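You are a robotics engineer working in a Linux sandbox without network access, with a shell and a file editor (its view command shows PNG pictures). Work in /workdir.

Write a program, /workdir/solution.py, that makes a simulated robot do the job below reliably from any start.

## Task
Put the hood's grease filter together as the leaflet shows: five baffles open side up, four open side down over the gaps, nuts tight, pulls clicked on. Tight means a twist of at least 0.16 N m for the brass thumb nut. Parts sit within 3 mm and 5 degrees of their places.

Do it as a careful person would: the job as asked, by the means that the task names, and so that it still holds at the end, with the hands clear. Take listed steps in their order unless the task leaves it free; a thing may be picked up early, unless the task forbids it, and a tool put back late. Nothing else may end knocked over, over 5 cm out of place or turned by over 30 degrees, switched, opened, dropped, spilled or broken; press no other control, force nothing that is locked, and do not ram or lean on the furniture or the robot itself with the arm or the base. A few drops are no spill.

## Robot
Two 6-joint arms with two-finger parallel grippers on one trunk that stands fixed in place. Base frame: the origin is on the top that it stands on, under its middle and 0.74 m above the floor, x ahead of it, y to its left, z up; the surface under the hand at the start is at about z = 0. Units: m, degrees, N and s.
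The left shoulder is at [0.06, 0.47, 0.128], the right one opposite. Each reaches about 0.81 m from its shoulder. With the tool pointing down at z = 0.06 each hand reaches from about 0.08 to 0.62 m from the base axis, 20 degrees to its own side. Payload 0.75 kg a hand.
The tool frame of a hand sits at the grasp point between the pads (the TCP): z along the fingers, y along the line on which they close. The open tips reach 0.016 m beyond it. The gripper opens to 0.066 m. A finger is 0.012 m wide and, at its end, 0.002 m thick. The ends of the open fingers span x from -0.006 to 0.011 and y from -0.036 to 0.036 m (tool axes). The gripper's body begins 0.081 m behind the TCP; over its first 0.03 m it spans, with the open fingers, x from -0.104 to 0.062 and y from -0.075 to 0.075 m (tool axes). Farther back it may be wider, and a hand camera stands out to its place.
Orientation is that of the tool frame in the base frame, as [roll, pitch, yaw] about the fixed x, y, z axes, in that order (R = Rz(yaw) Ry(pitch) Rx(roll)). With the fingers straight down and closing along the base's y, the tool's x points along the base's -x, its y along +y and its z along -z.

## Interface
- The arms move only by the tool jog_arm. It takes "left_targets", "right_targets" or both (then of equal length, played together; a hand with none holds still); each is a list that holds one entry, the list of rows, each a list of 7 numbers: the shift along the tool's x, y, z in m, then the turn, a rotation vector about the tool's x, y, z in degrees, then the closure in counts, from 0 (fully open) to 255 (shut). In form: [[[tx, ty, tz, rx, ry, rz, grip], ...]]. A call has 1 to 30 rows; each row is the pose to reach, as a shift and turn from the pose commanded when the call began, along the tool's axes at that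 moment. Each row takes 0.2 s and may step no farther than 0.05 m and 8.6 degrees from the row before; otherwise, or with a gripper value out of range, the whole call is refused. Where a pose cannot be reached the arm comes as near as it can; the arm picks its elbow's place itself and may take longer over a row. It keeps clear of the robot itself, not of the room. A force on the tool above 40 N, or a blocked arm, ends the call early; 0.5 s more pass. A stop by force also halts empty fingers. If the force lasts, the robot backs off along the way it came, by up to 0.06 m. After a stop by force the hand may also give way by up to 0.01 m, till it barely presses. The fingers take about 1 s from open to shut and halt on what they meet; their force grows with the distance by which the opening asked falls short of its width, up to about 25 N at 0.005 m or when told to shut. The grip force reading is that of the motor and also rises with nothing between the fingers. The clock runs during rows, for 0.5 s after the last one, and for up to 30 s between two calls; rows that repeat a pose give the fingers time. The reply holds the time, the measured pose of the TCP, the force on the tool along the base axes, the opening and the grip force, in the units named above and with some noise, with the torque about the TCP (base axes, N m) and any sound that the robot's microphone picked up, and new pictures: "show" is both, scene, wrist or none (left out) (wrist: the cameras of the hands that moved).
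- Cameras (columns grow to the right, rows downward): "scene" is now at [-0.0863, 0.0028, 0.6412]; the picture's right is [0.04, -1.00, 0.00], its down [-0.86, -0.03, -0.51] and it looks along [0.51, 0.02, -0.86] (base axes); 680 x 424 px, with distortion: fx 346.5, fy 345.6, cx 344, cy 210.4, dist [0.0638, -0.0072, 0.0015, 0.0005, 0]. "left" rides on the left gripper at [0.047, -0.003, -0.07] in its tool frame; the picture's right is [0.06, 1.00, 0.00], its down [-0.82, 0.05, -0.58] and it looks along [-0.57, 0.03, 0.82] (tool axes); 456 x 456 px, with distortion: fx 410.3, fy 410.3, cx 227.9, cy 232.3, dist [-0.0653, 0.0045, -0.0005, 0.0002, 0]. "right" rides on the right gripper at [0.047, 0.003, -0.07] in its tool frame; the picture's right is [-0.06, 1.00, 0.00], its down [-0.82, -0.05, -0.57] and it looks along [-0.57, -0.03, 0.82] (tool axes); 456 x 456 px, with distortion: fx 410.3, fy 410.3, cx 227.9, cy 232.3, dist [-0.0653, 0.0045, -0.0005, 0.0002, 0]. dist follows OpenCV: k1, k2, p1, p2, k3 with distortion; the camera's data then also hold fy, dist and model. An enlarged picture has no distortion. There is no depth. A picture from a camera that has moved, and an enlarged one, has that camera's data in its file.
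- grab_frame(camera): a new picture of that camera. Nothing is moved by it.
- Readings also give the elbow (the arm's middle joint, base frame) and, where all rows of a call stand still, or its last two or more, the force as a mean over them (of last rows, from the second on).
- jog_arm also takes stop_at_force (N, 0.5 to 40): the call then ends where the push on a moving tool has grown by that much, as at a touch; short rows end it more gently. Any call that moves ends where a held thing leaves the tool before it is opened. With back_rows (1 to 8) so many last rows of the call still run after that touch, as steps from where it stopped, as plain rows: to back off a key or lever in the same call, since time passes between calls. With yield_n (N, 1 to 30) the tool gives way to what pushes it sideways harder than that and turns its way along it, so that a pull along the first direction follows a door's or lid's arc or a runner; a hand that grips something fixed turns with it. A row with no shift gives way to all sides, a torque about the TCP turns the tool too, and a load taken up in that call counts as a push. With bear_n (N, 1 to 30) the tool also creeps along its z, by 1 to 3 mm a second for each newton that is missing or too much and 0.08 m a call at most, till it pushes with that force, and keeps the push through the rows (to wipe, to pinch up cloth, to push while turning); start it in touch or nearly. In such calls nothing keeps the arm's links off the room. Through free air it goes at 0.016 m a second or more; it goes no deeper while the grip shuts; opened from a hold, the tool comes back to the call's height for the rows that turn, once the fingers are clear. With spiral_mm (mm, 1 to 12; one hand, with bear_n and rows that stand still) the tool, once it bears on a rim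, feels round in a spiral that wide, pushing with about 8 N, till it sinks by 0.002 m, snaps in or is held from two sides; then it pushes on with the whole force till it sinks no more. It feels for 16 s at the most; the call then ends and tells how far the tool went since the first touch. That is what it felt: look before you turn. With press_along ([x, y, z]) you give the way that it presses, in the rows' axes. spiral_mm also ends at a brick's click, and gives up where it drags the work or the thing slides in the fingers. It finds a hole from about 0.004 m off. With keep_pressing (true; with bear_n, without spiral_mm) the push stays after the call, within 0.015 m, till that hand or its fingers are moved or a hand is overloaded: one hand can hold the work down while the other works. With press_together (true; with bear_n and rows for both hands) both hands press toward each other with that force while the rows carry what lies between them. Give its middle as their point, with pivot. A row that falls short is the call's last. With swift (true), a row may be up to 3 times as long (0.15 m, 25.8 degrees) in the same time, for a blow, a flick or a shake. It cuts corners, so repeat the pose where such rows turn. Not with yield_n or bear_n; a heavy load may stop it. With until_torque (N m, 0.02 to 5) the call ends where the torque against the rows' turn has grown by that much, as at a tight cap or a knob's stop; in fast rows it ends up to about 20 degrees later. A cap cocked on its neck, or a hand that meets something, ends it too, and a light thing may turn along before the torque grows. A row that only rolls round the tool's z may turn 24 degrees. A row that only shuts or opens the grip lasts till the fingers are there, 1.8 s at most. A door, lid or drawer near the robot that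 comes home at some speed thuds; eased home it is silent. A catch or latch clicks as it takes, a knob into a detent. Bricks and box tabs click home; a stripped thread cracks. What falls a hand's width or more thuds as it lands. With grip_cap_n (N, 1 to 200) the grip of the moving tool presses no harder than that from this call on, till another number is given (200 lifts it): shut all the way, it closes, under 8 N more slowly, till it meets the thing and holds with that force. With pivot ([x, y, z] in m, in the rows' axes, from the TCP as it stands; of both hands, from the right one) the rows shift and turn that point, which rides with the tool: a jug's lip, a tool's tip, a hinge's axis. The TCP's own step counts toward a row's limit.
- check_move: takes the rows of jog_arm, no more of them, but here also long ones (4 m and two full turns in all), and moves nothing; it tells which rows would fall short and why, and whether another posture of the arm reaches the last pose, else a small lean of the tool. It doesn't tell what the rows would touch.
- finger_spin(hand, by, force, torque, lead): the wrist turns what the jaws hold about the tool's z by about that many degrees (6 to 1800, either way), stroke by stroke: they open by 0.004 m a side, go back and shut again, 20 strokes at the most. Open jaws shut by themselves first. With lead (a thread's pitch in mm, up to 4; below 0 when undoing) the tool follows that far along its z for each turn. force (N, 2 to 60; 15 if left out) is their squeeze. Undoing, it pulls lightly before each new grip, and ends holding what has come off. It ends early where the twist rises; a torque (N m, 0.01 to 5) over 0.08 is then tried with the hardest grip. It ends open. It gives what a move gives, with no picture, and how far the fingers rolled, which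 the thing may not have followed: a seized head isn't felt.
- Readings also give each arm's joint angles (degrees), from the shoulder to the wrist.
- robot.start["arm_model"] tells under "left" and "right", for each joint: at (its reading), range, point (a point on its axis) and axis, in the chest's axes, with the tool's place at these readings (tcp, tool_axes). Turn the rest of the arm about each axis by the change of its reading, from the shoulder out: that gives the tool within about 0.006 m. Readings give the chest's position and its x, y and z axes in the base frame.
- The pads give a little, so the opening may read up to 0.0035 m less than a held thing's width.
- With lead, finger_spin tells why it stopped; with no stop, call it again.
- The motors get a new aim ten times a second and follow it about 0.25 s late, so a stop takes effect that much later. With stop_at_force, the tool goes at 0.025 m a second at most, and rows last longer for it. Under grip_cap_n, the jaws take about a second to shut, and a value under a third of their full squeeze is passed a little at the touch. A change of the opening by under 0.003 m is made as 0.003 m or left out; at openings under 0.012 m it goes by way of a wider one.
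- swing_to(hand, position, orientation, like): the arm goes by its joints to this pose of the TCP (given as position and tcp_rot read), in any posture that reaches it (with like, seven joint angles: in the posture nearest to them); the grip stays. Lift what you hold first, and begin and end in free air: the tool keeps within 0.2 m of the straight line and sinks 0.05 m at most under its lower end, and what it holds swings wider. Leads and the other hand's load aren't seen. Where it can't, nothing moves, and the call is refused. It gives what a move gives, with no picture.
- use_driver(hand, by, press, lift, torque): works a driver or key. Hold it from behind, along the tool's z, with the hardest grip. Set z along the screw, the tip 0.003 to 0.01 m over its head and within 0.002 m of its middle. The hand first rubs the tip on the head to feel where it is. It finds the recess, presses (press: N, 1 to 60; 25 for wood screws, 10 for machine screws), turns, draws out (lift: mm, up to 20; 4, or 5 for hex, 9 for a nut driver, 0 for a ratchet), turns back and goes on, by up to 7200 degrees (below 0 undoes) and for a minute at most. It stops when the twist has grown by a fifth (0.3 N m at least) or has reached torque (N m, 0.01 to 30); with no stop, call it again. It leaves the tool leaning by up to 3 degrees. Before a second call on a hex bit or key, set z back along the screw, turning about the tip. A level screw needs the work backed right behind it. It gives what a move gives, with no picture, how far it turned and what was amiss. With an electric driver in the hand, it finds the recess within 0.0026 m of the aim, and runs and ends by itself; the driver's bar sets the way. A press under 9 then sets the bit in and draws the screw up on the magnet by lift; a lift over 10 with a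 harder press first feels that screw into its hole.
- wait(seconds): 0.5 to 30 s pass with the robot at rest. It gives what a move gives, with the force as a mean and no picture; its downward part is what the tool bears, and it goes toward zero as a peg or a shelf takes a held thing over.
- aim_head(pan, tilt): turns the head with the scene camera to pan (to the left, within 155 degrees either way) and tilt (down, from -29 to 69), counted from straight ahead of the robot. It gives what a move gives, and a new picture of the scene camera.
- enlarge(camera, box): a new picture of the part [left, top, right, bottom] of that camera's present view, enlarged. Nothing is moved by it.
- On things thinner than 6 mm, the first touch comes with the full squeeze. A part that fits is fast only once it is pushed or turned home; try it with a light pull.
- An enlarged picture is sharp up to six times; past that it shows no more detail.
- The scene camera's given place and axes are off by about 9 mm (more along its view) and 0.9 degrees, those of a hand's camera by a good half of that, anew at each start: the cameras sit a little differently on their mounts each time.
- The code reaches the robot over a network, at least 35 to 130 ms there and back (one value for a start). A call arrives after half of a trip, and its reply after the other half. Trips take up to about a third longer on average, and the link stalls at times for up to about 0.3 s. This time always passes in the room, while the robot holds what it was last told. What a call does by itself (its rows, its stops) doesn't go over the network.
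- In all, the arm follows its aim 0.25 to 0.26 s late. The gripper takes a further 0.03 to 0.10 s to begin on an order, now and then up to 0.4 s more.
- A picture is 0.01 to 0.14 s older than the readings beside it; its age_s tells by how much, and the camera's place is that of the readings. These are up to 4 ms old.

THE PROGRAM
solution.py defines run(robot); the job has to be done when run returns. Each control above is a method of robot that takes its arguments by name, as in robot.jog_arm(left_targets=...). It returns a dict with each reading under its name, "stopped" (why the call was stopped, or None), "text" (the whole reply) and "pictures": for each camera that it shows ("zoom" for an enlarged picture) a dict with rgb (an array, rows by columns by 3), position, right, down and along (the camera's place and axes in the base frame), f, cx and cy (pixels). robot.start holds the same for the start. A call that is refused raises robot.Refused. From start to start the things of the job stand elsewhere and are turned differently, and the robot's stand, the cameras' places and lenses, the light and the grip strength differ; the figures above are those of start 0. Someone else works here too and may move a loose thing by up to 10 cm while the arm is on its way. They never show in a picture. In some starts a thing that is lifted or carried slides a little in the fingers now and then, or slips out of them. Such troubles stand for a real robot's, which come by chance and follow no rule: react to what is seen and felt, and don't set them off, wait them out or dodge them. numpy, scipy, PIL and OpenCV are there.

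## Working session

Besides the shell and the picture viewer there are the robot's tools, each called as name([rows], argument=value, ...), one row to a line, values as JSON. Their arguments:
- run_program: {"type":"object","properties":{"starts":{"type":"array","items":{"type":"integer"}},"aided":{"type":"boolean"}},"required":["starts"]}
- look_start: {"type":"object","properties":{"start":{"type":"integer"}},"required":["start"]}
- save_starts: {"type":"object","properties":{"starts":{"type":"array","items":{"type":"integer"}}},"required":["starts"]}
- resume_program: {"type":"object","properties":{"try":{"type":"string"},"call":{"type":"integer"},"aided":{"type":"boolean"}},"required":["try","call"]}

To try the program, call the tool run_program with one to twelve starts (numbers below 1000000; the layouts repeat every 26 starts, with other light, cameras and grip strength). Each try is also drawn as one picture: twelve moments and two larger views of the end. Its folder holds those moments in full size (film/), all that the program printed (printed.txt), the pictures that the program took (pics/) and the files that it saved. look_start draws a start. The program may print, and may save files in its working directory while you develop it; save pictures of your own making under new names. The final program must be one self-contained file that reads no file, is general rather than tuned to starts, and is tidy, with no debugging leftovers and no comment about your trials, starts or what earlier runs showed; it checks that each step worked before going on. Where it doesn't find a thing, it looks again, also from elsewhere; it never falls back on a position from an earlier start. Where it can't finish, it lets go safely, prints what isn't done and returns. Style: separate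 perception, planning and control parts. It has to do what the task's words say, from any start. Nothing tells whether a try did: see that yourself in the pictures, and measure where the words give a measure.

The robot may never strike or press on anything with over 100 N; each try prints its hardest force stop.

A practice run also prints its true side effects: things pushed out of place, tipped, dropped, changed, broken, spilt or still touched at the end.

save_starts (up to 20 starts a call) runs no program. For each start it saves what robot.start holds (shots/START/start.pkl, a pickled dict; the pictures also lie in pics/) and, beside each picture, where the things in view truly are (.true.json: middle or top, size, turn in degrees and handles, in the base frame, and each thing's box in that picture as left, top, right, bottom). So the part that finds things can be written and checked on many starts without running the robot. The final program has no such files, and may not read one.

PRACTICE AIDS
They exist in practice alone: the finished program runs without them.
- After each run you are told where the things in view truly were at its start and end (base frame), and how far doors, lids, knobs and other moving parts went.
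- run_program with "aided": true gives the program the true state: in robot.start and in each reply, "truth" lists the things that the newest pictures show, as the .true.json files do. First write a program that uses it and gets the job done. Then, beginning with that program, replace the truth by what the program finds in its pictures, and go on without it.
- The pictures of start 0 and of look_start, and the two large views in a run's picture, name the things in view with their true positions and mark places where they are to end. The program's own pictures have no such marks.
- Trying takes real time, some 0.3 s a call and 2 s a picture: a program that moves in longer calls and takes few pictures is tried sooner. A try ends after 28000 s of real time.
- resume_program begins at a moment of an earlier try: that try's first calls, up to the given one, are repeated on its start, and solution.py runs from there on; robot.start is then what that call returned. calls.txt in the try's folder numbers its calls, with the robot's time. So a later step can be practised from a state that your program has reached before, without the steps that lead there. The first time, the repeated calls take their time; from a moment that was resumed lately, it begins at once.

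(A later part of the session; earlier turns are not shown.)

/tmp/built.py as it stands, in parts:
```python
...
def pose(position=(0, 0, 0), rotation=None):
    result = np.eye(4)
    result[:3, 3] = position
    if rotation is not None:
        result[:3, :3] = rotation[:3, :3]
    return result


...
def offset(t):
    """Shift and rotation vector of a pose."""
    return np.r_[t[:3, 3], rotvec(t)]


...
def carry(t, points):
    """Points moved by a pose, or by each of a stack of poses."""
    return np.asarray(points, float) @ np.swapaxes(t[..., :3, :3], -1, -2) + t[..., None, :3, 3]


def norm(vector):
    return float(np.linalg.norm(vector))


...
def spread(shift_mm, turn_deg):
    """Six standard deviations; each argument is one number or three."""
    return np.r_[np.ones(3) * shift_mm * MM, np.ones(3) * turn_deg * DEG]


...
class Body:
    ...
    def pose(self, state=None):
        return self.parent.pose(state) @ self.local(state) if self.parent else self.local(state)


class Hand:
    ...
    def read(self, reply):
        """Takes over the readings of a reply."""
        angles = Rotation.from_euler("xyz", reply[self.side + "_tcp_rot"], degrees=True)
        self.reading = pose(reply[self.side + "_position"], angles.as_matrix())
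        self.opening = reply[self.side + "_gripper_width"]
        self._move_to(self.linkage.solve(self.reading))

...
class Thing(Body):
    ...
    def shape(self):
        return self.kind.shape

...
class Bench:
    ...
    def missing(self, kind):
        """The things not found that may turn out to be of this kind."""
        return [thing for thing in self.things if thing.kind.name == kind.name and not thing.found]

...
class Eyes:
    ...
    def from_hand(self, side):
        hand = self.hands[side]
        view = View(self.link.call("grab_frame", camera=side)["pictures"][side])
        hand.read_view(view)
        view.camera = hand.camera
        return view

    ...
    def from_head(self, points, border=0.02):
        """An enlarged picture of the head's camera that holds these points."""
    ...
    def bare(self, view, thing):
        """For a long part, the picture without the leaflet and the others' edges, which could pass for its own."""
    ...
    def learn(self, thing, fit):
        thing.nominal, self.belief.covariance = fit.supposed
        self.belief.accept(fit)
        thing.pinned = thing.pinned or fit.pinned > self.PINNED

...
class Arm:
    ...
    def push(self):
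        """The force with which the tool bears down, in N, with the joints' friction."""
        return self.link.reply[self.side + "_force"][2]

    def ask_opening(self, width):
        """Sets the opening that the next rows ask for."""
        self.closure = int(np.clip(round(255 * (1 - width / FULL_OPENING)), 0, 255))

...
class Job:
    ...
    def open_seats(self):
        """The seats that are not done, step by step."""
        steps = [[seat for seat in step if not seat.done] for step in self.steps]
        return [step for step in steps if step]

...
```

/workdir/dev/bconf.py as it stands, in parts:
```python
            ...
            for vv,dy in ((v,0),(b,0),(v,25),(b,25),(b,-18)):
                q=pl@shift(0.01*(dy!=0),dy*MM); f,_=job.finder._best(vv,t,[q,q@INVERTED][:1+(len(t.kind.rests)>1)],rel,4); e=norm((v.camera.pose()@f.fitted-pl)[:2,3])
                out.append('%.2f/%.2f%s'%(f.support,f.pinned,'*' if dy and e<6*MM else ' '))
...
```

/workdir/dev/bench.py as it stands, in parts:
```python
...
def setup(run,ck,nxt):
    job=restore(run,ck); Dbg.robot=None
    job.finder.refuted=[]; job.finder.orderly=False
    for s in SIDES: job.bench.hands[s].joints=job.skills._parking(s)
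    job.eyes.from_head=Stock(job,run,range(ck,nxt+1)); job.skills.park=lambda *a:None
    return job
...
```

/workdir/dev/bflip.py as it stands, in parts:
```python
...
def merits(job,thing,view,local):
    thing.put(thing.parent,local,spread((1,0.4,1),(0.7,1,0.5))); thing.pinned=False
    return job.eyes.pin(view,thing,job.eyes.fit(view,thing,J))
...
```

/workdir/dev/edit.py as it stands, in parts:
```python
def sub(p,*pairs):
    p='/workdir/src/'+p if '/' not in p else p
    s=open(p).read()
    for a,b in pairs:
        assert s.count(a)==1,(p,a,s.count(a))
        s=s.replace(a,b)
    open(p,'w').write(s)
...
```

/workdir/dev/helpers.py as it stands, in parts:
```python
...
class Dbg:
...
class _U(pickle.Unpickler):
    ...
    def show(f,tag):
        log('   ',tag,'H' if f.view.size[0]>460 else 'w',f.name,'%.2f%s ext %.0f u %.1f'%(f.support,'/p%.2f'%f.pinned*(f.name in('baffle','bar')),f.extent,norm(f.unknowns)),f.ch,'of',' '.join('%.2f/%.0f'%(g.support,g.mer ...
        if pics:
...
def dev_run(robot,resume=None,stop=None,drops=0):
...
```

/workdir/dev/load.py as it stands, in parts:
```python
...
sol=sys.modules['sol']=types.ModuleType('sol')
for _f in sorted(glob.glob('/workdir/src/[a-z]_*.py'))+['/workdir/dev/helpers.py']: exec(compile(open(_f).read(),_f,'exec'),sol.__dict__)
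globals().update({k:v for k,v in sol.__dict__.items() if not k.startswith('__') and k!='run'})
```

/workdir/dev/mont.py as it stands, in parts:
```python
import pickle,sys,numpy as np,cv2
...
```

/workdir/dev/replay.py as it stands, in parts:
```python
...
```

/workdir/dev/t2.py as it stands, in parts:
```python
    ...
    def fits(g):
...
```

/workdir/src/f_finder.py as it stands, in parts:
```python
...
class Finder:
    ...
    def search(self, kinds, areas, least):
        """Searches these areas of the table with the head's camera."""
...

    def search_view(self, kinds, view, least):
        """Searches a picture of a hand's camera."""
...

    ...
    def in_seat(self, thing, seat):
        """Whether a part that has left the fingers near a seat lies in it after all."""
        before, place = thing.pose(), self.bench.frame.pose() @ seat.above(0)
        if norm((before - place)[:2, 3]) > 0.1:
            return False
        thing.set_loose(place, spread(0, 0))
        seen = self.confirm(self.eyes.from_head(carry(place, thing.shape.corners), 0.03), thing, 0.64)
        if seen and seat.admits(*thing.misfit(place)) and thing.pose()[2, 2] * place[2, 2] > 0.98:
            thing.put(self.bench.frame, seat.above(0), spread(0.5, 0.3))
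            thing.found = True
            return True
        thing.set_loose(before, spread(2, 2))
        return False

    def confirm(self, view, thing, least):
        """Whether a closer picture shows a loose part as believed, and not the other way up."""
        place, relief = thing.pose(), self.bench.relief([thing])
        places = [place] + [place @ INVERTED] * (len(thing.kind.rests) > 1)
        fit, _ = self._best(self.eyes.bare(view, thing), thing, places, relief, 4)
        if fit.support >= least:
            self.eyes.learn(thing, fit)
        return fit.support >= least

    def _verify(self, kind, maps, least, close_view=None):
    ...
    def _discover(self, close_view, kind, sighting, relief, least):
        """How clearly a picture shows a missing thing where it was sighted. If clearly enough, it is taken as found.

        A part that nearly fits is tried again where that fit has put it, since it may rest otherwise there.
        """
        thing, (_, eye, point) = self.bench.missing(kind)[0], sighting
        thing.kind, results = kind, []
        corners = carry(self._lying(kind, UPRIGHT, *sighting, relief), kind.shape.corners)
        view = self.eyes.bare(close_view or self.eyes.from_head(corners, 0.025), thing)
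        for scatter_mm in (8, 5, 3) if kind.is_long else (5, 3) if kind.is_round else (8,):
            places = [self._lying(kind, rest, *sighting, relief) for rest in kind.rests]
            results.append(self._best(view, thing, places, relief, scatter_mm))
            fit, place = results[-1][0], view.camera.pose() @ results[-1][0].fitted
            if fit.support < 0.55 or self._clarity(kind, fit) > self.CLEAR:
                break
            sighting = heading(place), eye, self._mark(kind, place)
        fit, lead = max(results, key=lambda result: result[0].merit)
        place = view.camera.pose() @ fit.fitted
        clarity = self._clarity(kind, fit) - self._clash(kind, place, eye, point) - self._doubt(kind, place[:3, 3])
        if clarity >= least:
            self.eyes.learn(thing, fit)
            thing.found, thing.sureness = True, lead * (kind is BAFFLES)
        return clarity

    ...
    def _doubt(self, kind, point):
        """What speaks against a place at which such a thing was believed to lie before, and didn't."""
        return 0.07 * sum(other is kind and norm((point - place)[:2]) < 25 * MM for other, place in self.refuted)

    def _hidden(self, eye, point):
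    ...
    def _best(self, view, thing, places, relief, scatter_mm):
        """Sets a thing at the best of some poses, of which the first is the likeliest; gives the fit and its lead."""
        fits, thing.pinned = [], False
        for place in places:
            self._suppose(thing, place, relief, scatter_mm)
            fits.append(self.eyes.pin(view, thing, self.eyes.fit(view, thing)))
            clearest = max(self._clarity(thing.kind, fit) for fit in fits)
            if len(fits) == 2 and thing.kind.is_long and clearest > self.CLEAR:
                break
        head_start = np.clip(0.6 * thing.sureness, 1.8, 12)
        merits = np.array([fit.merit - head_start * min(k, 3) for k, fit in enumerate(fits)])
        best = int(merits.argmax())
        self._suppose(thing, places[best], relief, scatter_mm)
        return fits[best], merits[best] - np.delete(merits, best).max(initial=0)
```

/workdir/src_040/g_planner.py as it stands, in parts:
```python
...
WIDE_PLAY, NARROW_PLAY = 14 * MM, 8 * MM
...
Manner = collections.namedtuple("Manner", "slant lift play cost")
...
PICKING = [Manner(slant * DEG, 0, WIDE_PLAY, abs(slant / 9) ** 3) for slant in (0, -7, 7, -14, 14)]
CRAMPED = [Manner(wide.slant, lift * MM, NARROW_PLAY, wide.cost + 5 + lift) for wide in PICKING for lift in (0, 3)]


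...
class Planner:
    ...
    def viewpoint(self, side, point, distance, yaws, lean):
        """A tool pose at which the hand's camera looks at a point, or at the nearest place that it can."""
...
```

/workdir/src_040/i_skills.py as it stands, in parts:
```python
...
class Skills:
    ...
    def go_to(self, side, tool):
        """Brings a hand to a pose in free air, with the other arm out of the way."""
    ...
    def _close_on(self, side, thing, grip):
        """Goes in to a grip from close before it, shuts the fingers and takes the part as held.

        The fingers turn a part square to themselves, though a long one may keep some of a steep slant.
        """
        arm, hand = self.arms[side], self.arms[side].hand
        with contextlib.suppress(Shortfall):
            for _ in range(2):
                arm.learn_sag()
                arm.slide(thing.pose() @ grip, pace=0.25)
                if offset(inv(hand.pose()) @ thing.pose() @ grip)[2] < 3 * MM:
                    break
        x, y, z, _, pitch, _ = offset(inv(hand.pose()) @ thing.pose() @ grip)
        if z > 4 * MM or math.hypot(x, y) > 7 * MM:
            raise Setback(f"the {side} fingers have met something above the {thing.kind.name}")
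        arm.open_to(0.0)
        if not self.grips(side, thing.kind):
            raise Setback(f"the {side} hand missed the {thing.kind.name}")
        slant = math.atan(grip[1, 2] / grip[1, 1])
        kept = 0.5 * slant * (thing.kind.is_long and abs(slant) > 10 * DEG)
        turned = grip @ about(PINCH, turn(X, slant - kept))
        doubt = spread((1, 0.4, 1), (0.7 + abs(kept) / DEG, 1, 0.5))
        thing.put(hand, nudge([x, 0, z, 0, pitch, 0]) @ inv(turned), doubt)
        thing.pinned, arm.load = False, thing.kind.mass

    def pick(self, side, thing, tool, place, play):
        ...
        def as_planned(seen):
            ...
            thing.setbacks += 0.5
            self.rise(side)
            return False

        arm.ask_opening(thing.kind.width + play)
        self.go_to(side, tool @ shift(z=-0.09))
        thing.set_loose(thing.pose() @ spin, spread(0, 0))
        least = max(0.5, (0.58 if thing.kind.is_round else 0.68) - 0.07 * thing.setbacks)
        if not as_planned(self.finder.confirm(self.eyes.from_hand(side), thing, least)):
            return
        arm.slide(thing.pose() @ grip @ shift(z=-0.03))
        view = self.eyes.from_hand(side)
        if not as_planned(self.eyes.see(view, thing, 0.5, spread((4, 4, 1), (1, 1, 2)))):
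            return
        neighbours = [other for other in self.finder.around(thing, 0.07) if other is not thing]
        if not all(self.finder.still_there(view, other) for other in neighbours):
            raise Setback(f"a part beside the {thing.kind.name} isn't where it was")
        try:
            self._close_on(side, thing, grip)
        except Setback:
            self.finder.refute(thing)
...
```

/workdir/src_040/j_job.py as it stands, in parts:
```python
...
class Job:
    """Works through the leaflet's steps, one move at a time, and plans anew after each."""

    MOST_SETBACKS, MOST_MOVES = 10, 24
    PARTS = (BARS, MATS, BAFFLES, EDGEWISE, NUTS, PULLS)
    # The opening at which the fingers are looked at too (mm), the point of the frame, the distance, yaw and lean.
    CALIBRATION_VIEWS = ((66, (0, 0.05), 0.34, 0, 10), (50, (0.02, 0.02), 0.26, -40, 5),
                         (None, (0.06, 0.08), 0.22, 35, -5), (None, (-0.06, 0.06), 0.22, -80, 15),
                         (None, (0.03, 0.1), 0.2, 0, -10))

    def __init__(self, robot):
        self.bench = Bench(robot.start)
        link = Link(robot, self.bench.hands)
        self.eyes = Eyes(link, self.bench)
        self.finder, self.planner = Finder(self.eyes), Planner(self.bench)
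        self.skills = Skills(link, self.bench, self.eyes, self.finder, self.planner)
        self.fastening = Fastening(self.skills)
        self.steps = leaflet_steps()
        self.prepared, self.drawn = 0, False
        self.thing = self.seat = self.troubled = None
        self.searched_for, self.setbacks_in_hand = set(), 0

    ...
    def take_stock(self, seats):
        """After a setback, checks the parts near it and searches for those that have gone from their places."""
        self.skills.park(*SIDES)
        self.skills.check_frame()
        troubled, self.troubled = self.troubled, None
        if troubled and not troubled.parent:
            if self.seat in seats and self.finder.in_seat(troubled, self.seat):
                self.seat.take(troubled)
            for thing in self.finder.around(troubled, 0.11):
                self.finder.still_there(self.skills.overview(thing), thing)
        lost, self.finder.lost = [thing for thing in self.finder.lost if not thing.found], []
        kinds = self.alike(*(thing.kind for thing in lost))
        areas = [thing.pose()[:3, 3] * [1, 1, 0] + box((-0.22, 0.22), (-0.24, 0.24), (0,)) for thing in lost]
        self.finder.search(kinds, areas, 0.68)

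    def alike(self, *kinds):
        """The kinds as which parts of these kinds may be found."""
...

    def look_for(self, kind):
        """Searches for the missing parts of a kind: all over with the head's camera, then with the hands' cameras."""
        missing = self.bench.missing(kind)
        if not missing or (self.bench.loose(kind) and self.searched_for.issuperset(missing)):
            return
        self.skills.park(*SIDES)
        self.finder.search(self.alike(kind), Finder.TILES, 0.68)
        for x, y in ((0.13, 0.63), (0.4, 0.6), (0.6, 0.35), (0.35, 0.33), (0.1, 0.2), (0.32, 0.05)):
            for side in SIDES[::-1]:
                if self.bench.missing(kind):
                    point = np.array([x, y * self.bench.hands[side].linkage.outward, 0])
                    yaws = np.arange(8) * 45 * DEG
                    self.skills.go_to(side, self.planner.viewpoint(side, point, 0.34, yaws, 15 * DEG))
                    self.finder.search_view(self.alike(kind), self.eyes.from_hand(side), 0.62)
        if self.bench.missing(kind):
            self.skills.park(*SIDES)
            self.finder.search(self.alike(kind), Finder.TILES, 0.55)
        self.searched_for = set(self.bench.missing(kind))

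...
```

View /workdir/a.png

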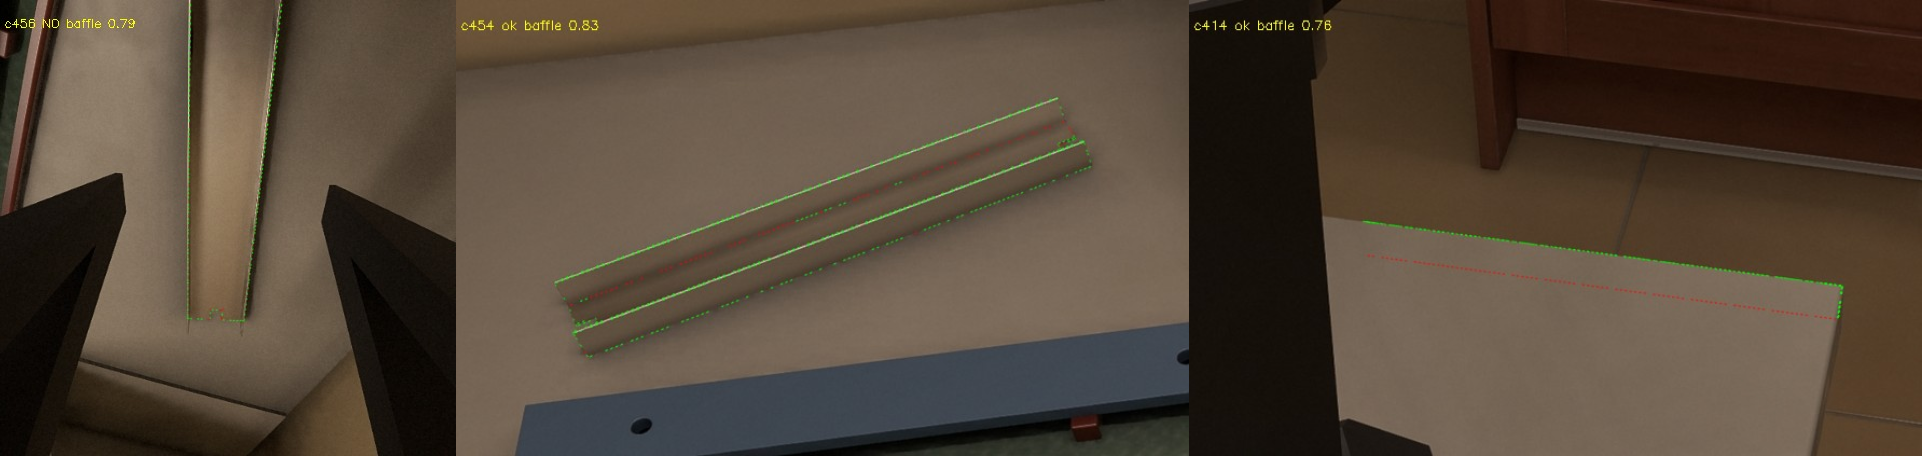

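```bash
cd /workdir/dev; export OMP_NUM_THREADS=1 OPENBLAS_NUM_THREADS=1; cat > /tmp/e2.py <<'E'
from edit import *
sub('f_finder.py',
("""        seen = self.confirm(self.eyes.from_head(carry(place, thing.shape.corners), 0.03), thing, 0.64)
        if seen and""","""        support = self.confirm(self.eyes.from_head(carry(place, thing.shape.corners), 0.03), thing, 0.64)
        if support >= 0.64 and"""),
("""        \"\"\"Whether a closer picture shows a loose part as believed, and not the other way up.\"\"\"
""","""        \"\"\"The support that a closer picture gives a loose part, which may be the other way up; 0 if it doesn't show.

        The inner edges of a baffle may be too faint to show, so it is enough that it fits well either way up.
        \"\"\"
"""),
("""        fit, _ = self._best(self.eyes.bare(view, thing), thing, places, relief, 4)
        if fit.support >= least:
            self.eyes.learn(thing, fit)
        return fit.support >= least
""","""        fit, _, highest = self._best(self.eyes.bare(view, thing), thing, places, relief, 4)
        if (highest if thing.kind is BAFFLES else fit.support) < least or fit.support < 0.42:
            return 0.0
        self.eyes.learn(thing, fit)
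        return fit.support
"""),
("        fit, lead = max(results,","        fit, lead, _ = max(results,"),
("""        \"\"\"What speaks against a place at which such a thing was believed to lie before, and didn't.\"\"\"
        return 0.07 * sum(other is kind and norm((point - place)[:2]) < 25 * MM for other, place in self.refuted)
""","""        \"\"\"What speaks against a place: the table's edge may pass for a long part, or such a thing wasn't there.\"\"\"
        refuted = sum(other is kind and norm((point - place)[:2]) < 25 * MM for other, place in self.refuted)
        return 0.07 * refuted + 0.25 * (kind.is_long and (abs(point[1]) > 0.63 or point[0] < 0.03))
"""),
("""        \"\"\"Sets a thing at the best of some poses, of which the first is the likeliest; gives the fit and its lead.\"\"\"
""","""        \"\"\"Sets a thing at the best of some poses, of which the first is the likeliest.

        Returns that fit, its lead over the others, and the highest support that any of them had.
        \"\"\"
"""),
("""        return fits[best], merits[best] - np.delete(merits, best).max(initial=0)
""","""        return fits[best], merits[best] - np.delete(merits, best).max(initial=0), max(fit.support for fit in fits)
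"""))
sub('g_planner.py',
("""CRAMPED = [Manner(wide.slant, lift * MM, NARROW_PLAY, wide.cost + 5 + lift) for wide in PICKING for lift in (0, 3)]
""","""CRAMPED = [Manner(wide.slant, lift * MM, NARROW_PLAY, wide.cost + 5 + lift + 10 * (lift > 3))
           for wide in PICKING for lift in (0, 3, 6)]
"""))
sub('i_skills.py',
("""                if offset(inv(hand.pose()) @ thing.pose() @ grip)[2] < 3 * MM:
                    break
""","""                if offset(inv(hand.pose()) @ thing.pose() @ grip)[2] < 3 * MM or arm.push() > 20:
                    break
"""),
("""        if not as_planned(self.finder.confirm(self.eyes.from_hand(side), thing, least)):
            return
""","""        support = self.finder.confirm(self.eyes.from_hand(side), thing, least)
        if not as_planned(support):
            return
"""),
("""self.eyes.see(view, thing, 0.5, spread((4, 4, 1), (1, 1, 2)))""","""self.eyes.see(view, thing, min(0.5, 0.82 * support), spread((4, 4, 1), (1, 1, 2)))"""))
sub('j_job.py',
("""        lost, self.finder.lost = [thing for thing in self.finder.lost if not thing.found], []
        kinds = self.alike(*(thing.kind for thing in lost))
        areas = [thing.pose()[:3, 3] * [1, 1, 0] + box((-0.22, 0.22), (-0.24, 0.24), (0,)) for thing in lost]
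        self.finder.search(kinds, areas, 0.68)
""","""        lost = [(thing.kind, thing.pose()[:3, 3] * [1, 1, 0]) for thing in self.finder.lost if not thing.found]
        self.finder.lost = []
        areas = [point + box((-0.22, 0.22), (-0.24, 0.24), (0,)) for _, point in lost]
        self.finder.search(self.alike(*(kind for kind, _ in lost)), areas, 0.68)
        for (kind, point), yaw in itertools.product(lost[:2], (0, 90 * DEG)):
            side = min(SIDES, key=lambda side: norm(self.bench.hands[side].linkage.shoulder - point))
            self.look_down(side, kind, point, yaw, 0.68)
"""),
("""        for x, y in ((0.13, 0.63), (0.4, 0.6), (0.6, 0.35), (0.35, 0.33), (0.1, 0.2), (0.32, 0.05)):
            for side in SIDES[::-1]:
                if self.bench.missing(kind):
                    point = np.array([x, y * self.bench.hands[side].linkage.outward, 0])
                    yaws = np.arange(8) * 45 * DEG
                    self.skills.go_to(side, self.planner.viewpoint(side, point, 0.34, yaws, 15 * DEG))
                    self.finder.search_view(self.alike(kind), self.eyes.from_hand(side), 0.62)
""","""        for (x, y), side in itertools.product(self.LOOKOUTS, SIDES[::-1]):
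            self.look_down(side, kind, np.array([x, y * self.bench.hands[side].linkage.outward, 0]), 0, 0.62)
"""),
("""    def look_for(self, kind):""","""    def look_down(self, side, kind, point, yaw, least):
        \"\"\"Searches around a point with a hand's camera, if a part of this kind is missing.\"\"\"
        if self.bench.missing(kind):
            self.skills.arms[side].ask_opening(FULL_OPENING)
            self.skills.go_to(side, self.planner.viewpoint(side, point, 0.34, yaw + np.arange(8) * 45 * DEG, 15 * DEG))
            self.finder.search_view(self.alike(kind), self.eyes.from_hand(side), least)

    def look_for(self, kind):"""),
("""    def __init__(self, robot):
        self.bench""","""    # The points of each arm's half of the table at which its camera looks for a part that the head doesn't find.
    LOOKOUTS = ((0.13, 0.63), (0.4, 0.6), (0.6, 0.35), (0.35, 0.33), (0.1, 0.2), (0.32, 0.05))

    def __init__(self, robot):
        self.bench"""))
sub('j_job.py',("""(None, (0.03, 0.1), 0.2, 0, -10))

    # The points""","""(None, (0.03, 0.1), 0.2, 0, -10))
    # The points"""))
E
PYTHONPATH=. python3 /tmp/e2.py; sed -i 's/job.skills.park=lambda \*a:None/job.skills.park=lambda *a:None; job.look_down=lambda *a:None/' bench.py; sed -i 's/f,_=job.finder._best/f,_,_=job.finder._best/' bconf.py; grep -n "_best" *.py | cut -c1-120; (timeout 570 python3 bench.py $(seq 0 2 50) > /tmp/s1.txt 2>&1 &) ; timeout 570 python3 bench.py $(seq 1 2 49) > /tmp/s2.txt 2>&1; sleep 15; sort -n /tmp/s1.txt /tmp/s2.txt | cut -c1-150; cat devform.py
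```

```text
bconf.py:13:                q=pl@shift(0.01*(dy!=0),dy*MM); f,_,_=job.finder._best(vv,t,[q,q@INVERTED][:1+(len(t.kind.re
bench.py:65:        S=[]; wrap_method(Finder,'_best',after=lambda self,r,dt,v,t,*a:S.append((r[0].merit,'%s%s %.2f/%.2f 
bround.py:10:Finder._clash=clash; S=[]; wrap_method(Finder,'_best',after=lambda self,r,*a:S.append(r[0]))
calrep.py:12:    fit,_=job.finder._best(v,f,[flat(x*MM,y*MM,0,yaw*DEG)],job.bench.relief(),8); job.eyes.learn(f,fit); f.
helpers.py:76:    wrap_method(Finder,'_best',before=lambda self,v,t,places,*a:(flush(),log('  try',t.kind.name,P(places[
0 035_start116 145 baffle views 21 43s E(377 280 30.9 yaw 3.0 tilt 4.5)
1 035_start119 446 nut views 3 2s MISSING
2 035_start119 470 nut views 3 1s (253 -319 15.5 yaw 0.0 tilt 179.4)
3 035_start121 391 baffle views 3 2s (329 -247 16.2 yaw 0.0 tilt 180.0)
4 035_start121 488 nut views 5 2s (290 -420 6.5 yaw 0.0 tilt 1.0)
5 037_start131 182 baffle views 4 2s (333 307 16.1 yaw -0.8 tilt 180.0) err [ 3. -1.  0.] tilt 180/180 ok
6 037_start131 347 baffle views 4 3s (343 91 16.1 yaw -2.0 tilt 180.0) err [ 0. -2.  0.] tilt 180/180 ok
7 037_start131 451 bar views 4 2s (496 -459 18.1 yaw 89.6 tilt 0.7) err [ 3. -4. -3.] tilt 1/0 ok
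8 037_start131 911 pull views 11 15s MISSING
9 037_start131 970 pull views 4 2s (297 -55 19.7 yaw -0.3 tilt 10.7) err [ 2. -3. -1.] tilt 11/9 ok
10 037_start134 268 baffle views 4 3s (280 -343 16.1 yaw -0.4 tilt 180.0) err [ 0. -1.  0.] tilt 180/180 ok
11 037_start134 324 baffle views 3 2s (281 260 16.1 yaw -1.2 tilt 180.0) err [1. 0. 0.] tilt 180/180 ok
12 037_start134 339 baffle views 3 2s (280 -352 16.1 yaw -1.8 tilt 180.0) err [ 1. -1.  0.] tilt 180/180 ok
13 037_start134 356 baffle views 5 3s (312 190 16.1 yaw -0.1 tilt 180.0) err [ 2. -1.  0.] tilt 180/180 ok
14 037_start134 375 baffle views 4 3s (318 -286 16.0 yaw -1.1 tilt 180.0) err [ 1. -1.  0.] tilt 180/180 ok
15 037_start134 842 nut views 3 1s (113 -346 6.4 yaw 0.0 tilt 0.2) err [ 1. -1. -1.] tilt 0/0 ok
16 037_start134 1015 pull views 4 3s (350 -196 13.7 yaw -18.0 tilt 159.2) err [ 7. -2. -6.] tilt 159/159 ok
17 037_start134 the frame isn't where it was
18 037_start134 1519 pull views 3 2s (418 -186 13.0 yaw 55.4 tilt 96.3) err [1. 1. 1.] tilt 96/90 ok
19 037_start137 124 baffle views 25 38s MISSING
20 037_start137 247 baffle views 1 0s
21 037_start137 345 baffle views 18 30s (375 109 36.7 yaw -3.5 tilt 12.9) err [ 1. -4. 12.] tilt 13/173 WRONG
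22 037_start137 726 nut views 3 1s (358 -372 15.5 yaw 0.0 tilt 0.5) err [-1. -4. -1.] tilt 1/0 ok
23 037_start137 743 nut views 5 1s (358 -445 15.5 yaw 0.0 tilt 0.7) err [-2. -4. -1.] tilt 1/0 ok
24 037_start137 762 nut views 3 1s (419 -282 15.5 yaw 0.0 tilt 179.3) err [60. 86. -0.] tilt 179/0 WRONG
25 037_start137 989 nut views 4 1s (359 -444 15.5 yaw 0.0 tilt 0.6) err [-1. -4. -1.] tilt 1/0 ok
26 037_start137 1006 nut views 4 1s (355 -444 15.5 yaw 0.0 tilt 0.7) err [-2. -4. -1.] tilt 1/0 ok
27 037_start137 1291 pull views 3 2s (397 -405 23.0 yaw 0.0 tilt 1.8) err [ 0. -4.  0.] tilt 2/0 ok
28 037_start137 1325 pull views 3 2s (200 -94 14.0 yaw 0.0 tilt 179.4) err [-1. -2.  0.] tilt 179/180 ok
29 037_start139 150 baffle views 5 3s (387 441 7.1 yaw 16.1 tilt 0.0) err [0. 3. 0.] tilt 0/0 ok
30 037_start139 173 baffle views 3 3s (231 50 21.0 yaw -25.7 tilt 14.4) err [ 1.  2. -1.] tilt 14/15 ok
31 037_start139 278 baffle views 3 2s (331 144 16.1 yaw -0.5 tilt 180.0) err [1. 2. 0.] tilt 180/180 ok
32 037_start139 336 baffle views 5 6s (351 -208 25.7 yaw -0.7 tilt 173.3) err [1. 2. 1.] tilt 173/173 ok
33 037_start141 148 baffle views 6 3s (291 -179 16.0 yaw 1.3 tilt 0.0) err [ 2. -0.  0.] tilt 0/0 ok
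34 037_start141 209 baffle views 5 4s (294 64 26.3 yaw -6.6 tilt 3.4) err [ 4.  0. -6.] tilt 3/4 ok
35 037_start141 277 baffle views 4 3s (276 47 32.8 yaw -7.1 tilt 4.2) err [ 1. -0.  1.] tilt 4/5 ok
36 037_start141 332 baffle views 4 2s (333 512 16.1 yaw 0.2 tilt 180.0) err [1. 1. 0.] tilt 180/180 ok
37 037_start141 348 baffle views 5 2s (331 455 16.0 yaw -0.3 tilt 180.0) err [2. 0. 0.] tilt 180/180 ok
38 037_start141 365 baffle views 4 2s (329 341 16.1 yaw 0.2 tilt 180.0) err [2. 0. 0.] tilt 180/180 ok
39 037_start141 409 baffle views 4 4s (392 264 23.8 yaw -10.2 tilt 4.6) err [ 2.  0. -0.] tilt 5/5 ok
40 037_start141 452 baffle views 25 34s MISSING
41 037_start142 98 baffle views 7 4s (330 396 16.0 yaw 0.3 tilt 0.0) err [ 0.  0. -0.] tilt 0/0 ok
42 037_start142 197 baffle views 4 3s (330 -130 16.1 yaw -0.2 tilt 180.0) err [0. 0. 0.] tilt 180/180 ok
43 037_start142 273 baffle views 4 2s (276 88 26.9 yaw -4.6 tilt 8.0) err [-2.  1. -5.] tilt 8/4 ok
44 037_start155 122 baffle views 6 3s (332 392 16.0 yaw -0.4 tilt 0.0) err [ 2. -4. -0.] tilt 0/0 ok
45 037_start155 191 baffle views 4 4s (254 -140 27.2 yaw -10.5 tilt 152.9) err [-5. -2.  4.] tilt 153/152 ok
46 039_start184 476 bar views 2 1s (452 56 30.9 yaw 90.9 tilt 0.0) err [ 3. -2. -0.] tilt 0/0 ok
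47 040_start217 315 baffle views 14 12s (348 -208 31.8 yaw 0.3 tilt 178.3) err [ 7.  5. -1.] tilt 178/179 ok
48 040_start225 194 baffle views 4 3s (327 -131 16.1 yaw 1.7 tilt 180.0) err [ 0. -1.  0.] tilt 180/180 ok
49 040_start227 101 baffle views 7 4s (330 395 16.0 yaw 0.4 tilt 0.0) err [ 1.  0. -0.] tilt 0/0 ok
50 040_start227 415 bar views 4 2s (164 49 3.7 yaw -88.7 tilt 0.7) err [1. 0. 1.] tilt 1/180 WRONG
exec(open('/workdir/dev/load.py').read())
def run(robot): dev_run(robot,stop=lambda job:Dbg.n>=12)
```

```bash
cd /workdir/dev; export OMP_NUM_THREADS=1 OPENBLAS_NUM_THREADS=1; cat load.py; sed 's#/workdir/src/#/workdir/src_040/#' load.py > /tmp/load40.py; sed "s#/workdir/dev/load.py#/tmp/load40.py#" bench.py > /tmp/bench40.py; (python3 /tmp/bench40.py 0 19 21 40 -s > /tmp/s1.txt 2>&1 &) ; python3 bench.py 0 19 21 40 -s | cut -c1-150; sleep 8; echo OLD; cut -c1-150 /tmp/s1.txt
```

```text
"""exec this to get the src modules plus debugging helpers (they live in module 'sol', so that states can be pickled)"""
import glob,os,sys,types
sys.path.insert(0,'/workdir/dev')
sol=sys.modules['sol']=types.ModuleType('sol')
for _f in sorted(glob.glob('/workdir/src/[a-z]_*.py'))+['/workdir/dev/helpers.py']: exec(compile(open(_f).read(),_f,'exec'),sol.__dict__)
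globals().update({k:v for k,v in sol.__dict__.items() if not k.startswith('__') and k!='run'})
     NO 0.57 baffle 0.65/0.49 e106 m25 l12 (372 268 25.8 yaw 4.8 tilt 41.7)
     NO 0.55 baffle 0.67/0.43 e116 m31 l13 (368 284 20.5 yaw 3.8 tilt 39.9)
     NO 0.58 baffle 0.68/0.48 e115 m32 l16 (368 284 21.7 yaw 3.7 tilt 40.1)
     NO 0.60 baffle 0.71/0.50 e105 m31 l11 (375 281 28.6 yaw 4.6 tilt 40.7)
     NO 0.79 Ebaffle 0.85/0.90 e109 m50 l21 (379 281 27.7 yaw 3.4 tilt 3.8)
0 035_start116 145 baffle views 21 43s E(377 280 30.9 yaw 3.0 tilt 4.5)
     NO 0.59 baffle 0.73/0.45 e79 m25 l6 (353 -106 37.3 yaw -8.7 tilt 21.4)
     NO 0.62 baffle 0.64/0.60 e75 m18 l8 (349 -105 36.4 yaw -8.7 tilt 21.0)
19 037_start137 124 baffle views 25 39s MISSING
     NO 0.70 baffle 0.67/0.73 e80 m22 l1 (372 109 40.1 yaw -3.0 tilt 13.3)
     NO 0.73 baffle 0.70/0.76 e69 m21 l7 (375 109 36.7 yaw -3.5 tilt 12.9)
     ok 0.73 baffle 0.70/0.76 e69 m21 l7 (375 109 36.7 yaw -3.5 tilt 12.9)
21 037_start137 345 baffle views 18 30s (375 109 36.7 yaw -3.5 tilt 12.9) err [ 1. -4. 12.] tilt 13/173 WRONG
     NO 0.60 baffle 0.53/0.67 e50 m4 l-1 (337 169 29.7 yaw -0.3 tilt 161.1)
40 037_start141 452 baffle views 25 34s MISSING
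OLD
     NO 0.57 baffle 0.65/0.49 e106 m25 l12 (372 268 25.8 yaw 4.8 tilt 41.7)
     NO 0.55 baffle 0.67/0.43 e116 m31 l13 (368 284 20.5 yaw 3.8 tilt 39.9)
     NO 0.58 baffle 0.68/0.48 e115 m32 l16 (368 284 21.7 yaw 3.7 tilt 40.1)
     NO 0.51 baffle 0.50/0.52 e89 m8 l5 (323 500 36.4 yaw 0.3 tilt 35.6)
     NO 0.79 Ebaffle 0.85/0.90 e109 m50 l21 (379 281 27.7 yaw 3.4 tilt 3.8)
0 035_start116 145 baffle views 21 42s E(377 280 30.9 yaw 3.0 tilt 4.5)
     NO 0.59 baffle 0.73/0.45 e79 m25 l6 (353 -106 37.3 yaw -8.7 tilt 21.4)
     NO 0.62 baffle 0.64/0.60 e75 m18 l8 (349 -105 36.4 yaw -8.7 tilt 21.0)
19 037_start137 124 baffle views 25 38s MISSING
     NO 0.76 baffle 0.77/0.74 e67 m24 l2 (371 110 36.3 yaw -3.4 tilt 165.0)
     NO 0.79 baffle 0.81/0.77 e48 m19 l0 (374 110 32.0 yaw -3.7 tilt 164.4)
     ok 0.79 baffle 0.81/0.77 e48 m19 l0 (374 110 32.0 yaw -3.7 tilt 164.4)
21 037_start137 345 baffle views 18 31s (374 110 32.0 yaw -3.7 tilt 164.4) err [ 0. -3.  7.] tilt 164/173 ok
     NO 0.58 baffle 0.53/0.62 e50 m4 l-1 (337 169 29.7 yaw -0.3 tilt 161.1)
40 037_start141 452 baffle views 25 34s MISSING
```

```bash
cd /workdir; sed -n '/^def dev_run/,$p' dev/helpers.py; cat > solution.py <<'E'
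exec(open('/workdir/dev/load.py').read())
def run(robot): dev_run(robot,resume=('040_start231',333),stop=lambda job:Dbg.n>=5 or job.open_seats()[0][0].kind is BARS)
E
sed -n 330,336p runs/040_start231/calls.txt | cut -c1-100
```

```text
def dev_run(robot,resume=None,stop=None,drops=0):
    instrument(robot); Dbg.stop=stop
    if drops: force_drops(drops,int(os.getcwd().split('start')[-1]))
    try:
        job=restore(*resume) if resume else Job(robot)
    except Halt: log('HALT')
    except Exception:
        log('CRASH',traceback.format_exc()); print('CRASH',sys.exc_info()[1])
DOWN=rot(Y*math.pi)
def down(x,y,z,yaw=0,lean=0): return pose((x,y,z),rot(Z*yaw*DEG)@rot(-Y*lean*DEG)@DOWN)
330 507.0 s jog_arm
331 509.3 s jog_arm
332 510.7 s jog_arm
333 512.4 s jog_arm
334 513.2 s swing_to
335 517.3 s jog_arm
336 517.5 s enlarge
```

resume_program(try="040_start231", call=333, aided=true)

```text
start 231: the program ran to its end; ended at 936 s after 166 calls; force stops 0; side effects: none; picture: runs/041_start231/film.png
truly, at the start (base frame, m): filter frame middle [0.325, 0.007, 0.025], turned -89.0 degrees; filter baffle middle [0.28, 0.461, 0.016], turned 90.0 degrees; filter baffle middle [0.28, 0.403, 0.016], turned 90.0 degrees; filter baffle middle [0.28, 0.345, 0.016], turned -90.0 degrees; filter baffle middle [0.28, 0.287, 0.016], turned 90.0 degrees; filter baffle middle [0.28, 0.229, 0.016], turned -90.0 degrees; filter baffle middle [0.28, -0.179, 0.016], turned 90.0 degrees; filter baffle middle [0.28, -0.235, 0.016], turned -90.0 degrees; filter baffle middle [0.28, -0.291, 0.016], turned 90.0 degrees; filter baffle middle [0.28, -0.347, 0.016], turned 90.0 degrees; blue clamp bar middle [0.443, 0.345, 0.021], turned -90.0 degrees;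 blue clamp bar middle [0.443, -0.305, 0.021], turned -90.0 degrees; black pull middle [0.346, -0.399, 0.023], turned 90.0 degrees; black pull middle [0.516, -0.357, 0.014], turned -55.0 degrees; brass thumb nut middle [0.357, -0.551, 0.007], turned -165.0 degrees; brass thumb nut middle [0.468, -0.559, 0.007], turned -97.0 degrees
truly, at the end (base frame, m): filter frame middle [0.325, 0.007, 0.025], turned -89.0 degrees; filter baffle middle [0.327, -0.088, 0.011], turned -89.0 degrees; filter baffle middle [0.324, 0.078, 0.017], turned 91.0 degrees; filter baffle middle [0.325, 0.055, 0.011], turned -89.0 degrees; filter baffle middle [0.325, 0.031, 0.017], turned 91.0 degrees; filter baffle middle [0.325, 0.007, 0.011], turned -89.0 degrees; filter baffle middle [0.279, -0.148, 0.023], turned -90.0 degrees; filter baffle middle [0.326, -0.04, 0.011], turned -89.0 degrees; filter baffle middle [0.326, -0.016, 0.017], turned 91.0 degrees; filter baffle middle [0.324, 0.103, 0.011], turned 91.0 degrees; blue clamp bar middle [0.443, 0.345, 0.021], turned -90.0 degrees; blue clamp bar middle [0.443, -0.305, 0.021], turned -90.0 degrees; black pull middle [0.346, -0.399, 0.023], turned 90.0 degrees; brass thumb nut middle [0.357, -0.551, 0.007], turned -165.0 degrees; brass thumb nut middle [0.468, -0.559, 0.007], turned -97.0 degrees; brass thumb nut middle [0.528, -0.255, 0.007], turned 151.0 degrees
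Trying again: the baffle isn't where it was.
Trying again: no baffle is to be seen that can be taken and brought to its seat.
Trying again: no baffle is to be seen that can be taken and brought to its seat.
Trying again: the baffle isn't where it was.
Trying again: the right hand missed the baffle.
```

```bash
cd /workdir; grep -E "SETBACK|PICK|ok [Hw] baffle|cands baffle|MOVE|open " runs/041_start231/log.txt | sed 's/  */ /g' | cut -c1-200 | head -70; ls runs/041_start231/fits | grep -v H | tr '\n' ' '
```

```text
[333 0s] CK real 737 cpu 1 open [1, 2, 4, 2]
[338 519s] cands baffle 0.45(324 30 0) 0.43(337 30 0) 0.43(297 -114 2) 0.42(324 -12 2) 0.42(205 -29 -88) 0.42(325 -53 0) 0.42(303 -81 2) 0.42(337 85 0) 0.42(322 78 0)
[352 519s] cands baffle 0.50(424 -260 88) 0.49(424 -342 90) 0.47(336 105 0) 0.45(328 148 2) 0.45(325 -44 0) 0.45(337 -44 0) 0.44(303 -44 0) 0.44(336 54 2) 0.43(291 -140 2)
[362 560s] cands baffle 0.53(300 -96 0) 0.52(322 -96 0) 0.52(300 -83 0) 0.49(322 -84 0) 0.49(294 -128 0) 0.48(336 -96 0) 0.48(298 -116 2) 0.47(448 -266 90) 0.47(309 -53 -2)
[362 560s] cands baffle 0.59(423 -261 88) 0.58(279 -138 2) 0.55(298 -72 0) 0.52(273 -155 2) 0.52(324 -72 2) 0.50(331 -122 0) 0.50(294 -137 0) 0.49(300 -122 0) 0.48(322 -105 2)
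[362 560s] ok w baffle 0.94/p0.88 ext 46 u 1.4 [ 0.5 2.8 -5.7 5.3 -1.1 -1. ] of 0.79/13 0.94/24 0.91/14 (#1)
[362 560s] CK real 904 cpu 95 open [1, 2, 4, 2]
[362 560s] PICK upper baffle play 8 [ 0. -72.] right (280 -136 10.3 yaw 0.9 tilt 5.4) grip [34. -4.4 28.5 14. -0. 0. ] 0.5s
[364 593s] SETBACK the baffle isn't where it was
[365 595s] CK real 944 cpu 96 open [1, 2, 4, 2]
[369 599s] cands baffle 0.43(324 30 0) 0.42(205 -30 -88) 0.42(337 30 2) 0.41(324 -14 2) 0.41(325 -53 0) 0.41(448 -267 90) 0.41(297 -116 2) 0.40(337 78 0) 0.40(339 -12 0)
[383 599s] cands baffle 0.50(424 -252 90) 0.50(424 -344 90) 0.46(258 193 0) 0.46(336 103 0) 0.43(328 147 2) 0.43(325 -44 0) 0.43(337 -44 0) 0.43(303 -44 0) 0.42(336 54 2)
[393 638s] cands baffle 0.49(300 -116 0) 0.46(298 -11 0) 0.46(333 -11 0) 0.46(298 -47 -4) 0.45(322 -56 0) 0.45(324 -116 0) 0.44(300 -93 2) 0.44(322 -44 0) 0.42(294 -132 0)
[393 638s] ok w baffle 0.81/p0.75 ext 52 u 3.2 [ 1.8 0.5 -3.3 21.3 1. -1.5] of 0.48/2 0.46/2 0.45/-0 0.45/1 0.81/15 0.81/15 0.58/6 0.83/2 0.82/3 0.54/7 0.55/7 (#11)
[393 638s] CK real 1083 cpu 158 open [1, 2, 4, 2]
[393 638s] SETBACK no baffle is to be seen that can be taken and brought to its seat
[394 668s] CK real 1118 cpu 159 open [1, 2, 4, 2]
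[399 672s] cands baffle 0.52(324 28 0) 0.52(324 -12 0) 0.51(339 -12 0) 0.51(337 28 0) 0.50(297 -116 2) 0.50(325 -53 0) 0.49(303 -83 2) 0.48(339 -53 0) 0.46(331 76 0)
[413 672s] cands baffle 0.56(426 -252 90) 0.55(325 -44 0) 0.54(337 -44 0) 0.53(303 -44 0) 0.53(424 -344 90) 0.50(336 52 0) 0.50(337 4 0) 0.49(291 -141 2) 0.48(325 -59 0)
[423 710s] cands baffle 0.49(445 -267 90) 0.48(444 -287 90) 0.41(444 -315 90) 0.37(357 -132 2) 0.37(402 -266 88) 0.37(355 -146 0) 0.36(469 -290 74) 0.36(421 -264 76)
[423 710s] cands baffle 0.49(354 -144 2) 0.45(421 -266 82) 0.45(423 -252 90) 0.38(318 -147 -14) 0.38(468 -291 82) 0.38(376 -143 2) 0.38(379 -155 2) 0.36(277 -159 2)
[425 744s] cands baffle 0.50(334 -69 4) 0.48(334 -102 2) 0.47(447 -260 90) 0.46(447 -315 90) 0.43(447 -294 90) 0.42(331 -143 0) 0.41(285 -143 0) 0.40(363 -143 0) 0.40(447 -237 90)
[425 744s] ok w baffle 0.78/p0.94 ext 56 u 3.3 [ -0.9 11. -17.9 9.4 1.5 0.8] of 0.15/-11 0.54/-4 0.48/-6 0.88/10 0.78/15 0.66/3 0.62/3 0.58/4 0.59/4 0.76/7 0.84/8 (#4)
[425 744s] CK real 1307 cpu 241 open [1, 2, 4, 2]
[425 744s] SETBACK no baffle is to be seen that can be taken and brought to its seat
[426 760s] CK real 1324 cpu 241 open [1, 2, 4, 2]
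[431 766s] cands baffle 0.45(324 28 0) 0.43(205 -30 -88) 0.42(297 -116 2) 0.42(337 28 0) 0.42(325 -54 0) 0.41(324 -14 2) 0.41(447 -267 90) 0.40(337 76 0) 0.40(324 76 0)
[445 766s] cands baffle 0.49(423 -344 90) 0.48(424 -252 90) 0.46(336 103 0) 0.44(259 193 0) 0.43(330 147 0) 0.43(325 -45 0) 0.42(334 52 0) 0.42(322 129 -2) 0.42(303 -45 0)
[455 808s] cands baffle 0.51(300 -117 0) 0.49(298 -48 -4) 0.48(307 -11 0) 0.47(333 -11 0) 0.47(324 -117 0) 0.46(322 -57 0) 0.46(322 -45 0) 0.45(300 -95 2) 0.44(337 -117 0)
[455 808s] cands baffle 0.55(331 -47 0) 0.52(279 -141 0) 0.52(300 -72 2) 0.51(424 -255 90) 0.51(294 -140 0) 0.51(300 -47 0) 0.49(271 -155 2) 0.49(322 -71 2) 0.49(322 -35 2)
[455 808s] ok w baffle 0.90/p0.87 ext 72 u 0.9 [-5.1 -1.1 3.4 0.8 -1. -0.3] of 0.85/14 0.90/13 0.70/8 0.80/27 0.81/6 0.86/5 0.90/37 0.94/14 0.75/18 0.73/20 0.72/17 (#6)
[455 808s] CK real 1490 cpu 322 open [1, 2, 4, 2]
[455 808s] PICK upper baffle play 8 [ 0. -72.] right (280 -148 20.9 yaw 1.0 tilt 27.2) grip [ 26. -2.2 28.9 0. -11. 179.7] 0.4s
[458 844s] ok w baffle 0.56/p0.00 ext 38 u 1.7 [-0.1 -1.3 -8.3 3.7 -0.1 -0.1] of 0.55/-4 0.30/-5 0.56/5 0.61/6 (#2)
[459 846s] CK real 1533 cpu 323 open [1, 2, 4, 2]
[459 846s] PICK upper baffle play 14 [ 0. -72.] right (279 -143 27.6 yaw -178.9 tilt 23.5) grip [-20.1 1.5 22.1 -15.6 10.9 178.4] 0.4s
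[462 854s] SETBACK the baffle isn't where it was
[463 856s] CK real 1547 cpu 324 open [1, 2, 4, 2]
[467 861s] cands baffle 0.45(324 28 0) 0.43(205 -30 -88) 0.42(325 -54 0) 0.42(337 28 0) 0.42(297 -116 2) 0.41(322 76 0) 0.41(447 -266 90) 0.41(337 76 0) 0.40(205 -45 -88)
[481 861s] cands baffle 0.50(424 -252 90) 0.49(423 -344 90) 0.46(336 103 0) 0.45(328 147 0) 0.44(259 192 0) 0.43(325 -45 0) 0.42(334 52 0) 0.42(337 -44 0) 0.42(303 -45 0)
[491 898s] cands baffle 0.50(300 -117 0) 0.48(333 -11 0) 0.48(309 -11 0) 0.47(324 -117 0) 0.47(322 -57 0) 0.46(298 -50 -4) 0.45(300 -84 2) 0.45(300 -95 2) 0.44(322 -95 2)
[491 898s] ok w baffle 0.85/p0.69 ext 36 u 1.8 [ -1.6 -1. 0.7 -12.4 -0.3 -0.1] of 0.41/-2 0.40/-1 0.60/4 0.60/4 0.70/6 0.61/4 0.77/13 0.69/13 0.83/12 0.84/14 0.46/2 0.42/1 (#12)
[491 898s] CK real 1680 cpu 381 open [1, 2, 4, 2]
[491 898s] PICK upper baffle play 14 [ 0. -72.] right (425 -254 36.7 yaw -90.2 tilt 139.6) grip [-19. -1.5 -12.9 0. 179.7 -11. ] 0.6s
[493 925s] ok w baffle 0.46/p0.07 ext 24 u 1.6 [-0.8 -7.9 -2.8 -1.6 -0.4 0.1] of 0.46/0 0.57/3 0.54/1 0.53/4 (#0)
[495 928s] ok w baffle 0.45/p0.23 ext 65 u 3.5 [-6.3 0.2 8.8 -4.3 1.2 -0.1] of 0.45/-4 0.46/-8 0.41/-2 (#0)
[497 932s] open r 0 -> 0.0 [-3. -3. 0.] [-1.4 -1.1 -0.9 -0.2 0. -0.1]
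[497 932s] SETBACK the right hand missed the baffle
[498 934s] open r 40 -> 40.0 [-0. 0. -1.] [-1.4 -1.1 -0.9 -0.2 0. -0.1]
[499 935s] CK real 1729 cpu 383 open [1, 2, 4, 2]
0362.jpg 0364.jpg 0393.jpg 0423.jpg 0425.jpg 0455.jpg 0458.jpg 0462.jpg 0491.jpg 0493.jpg 0495.jpg 
```

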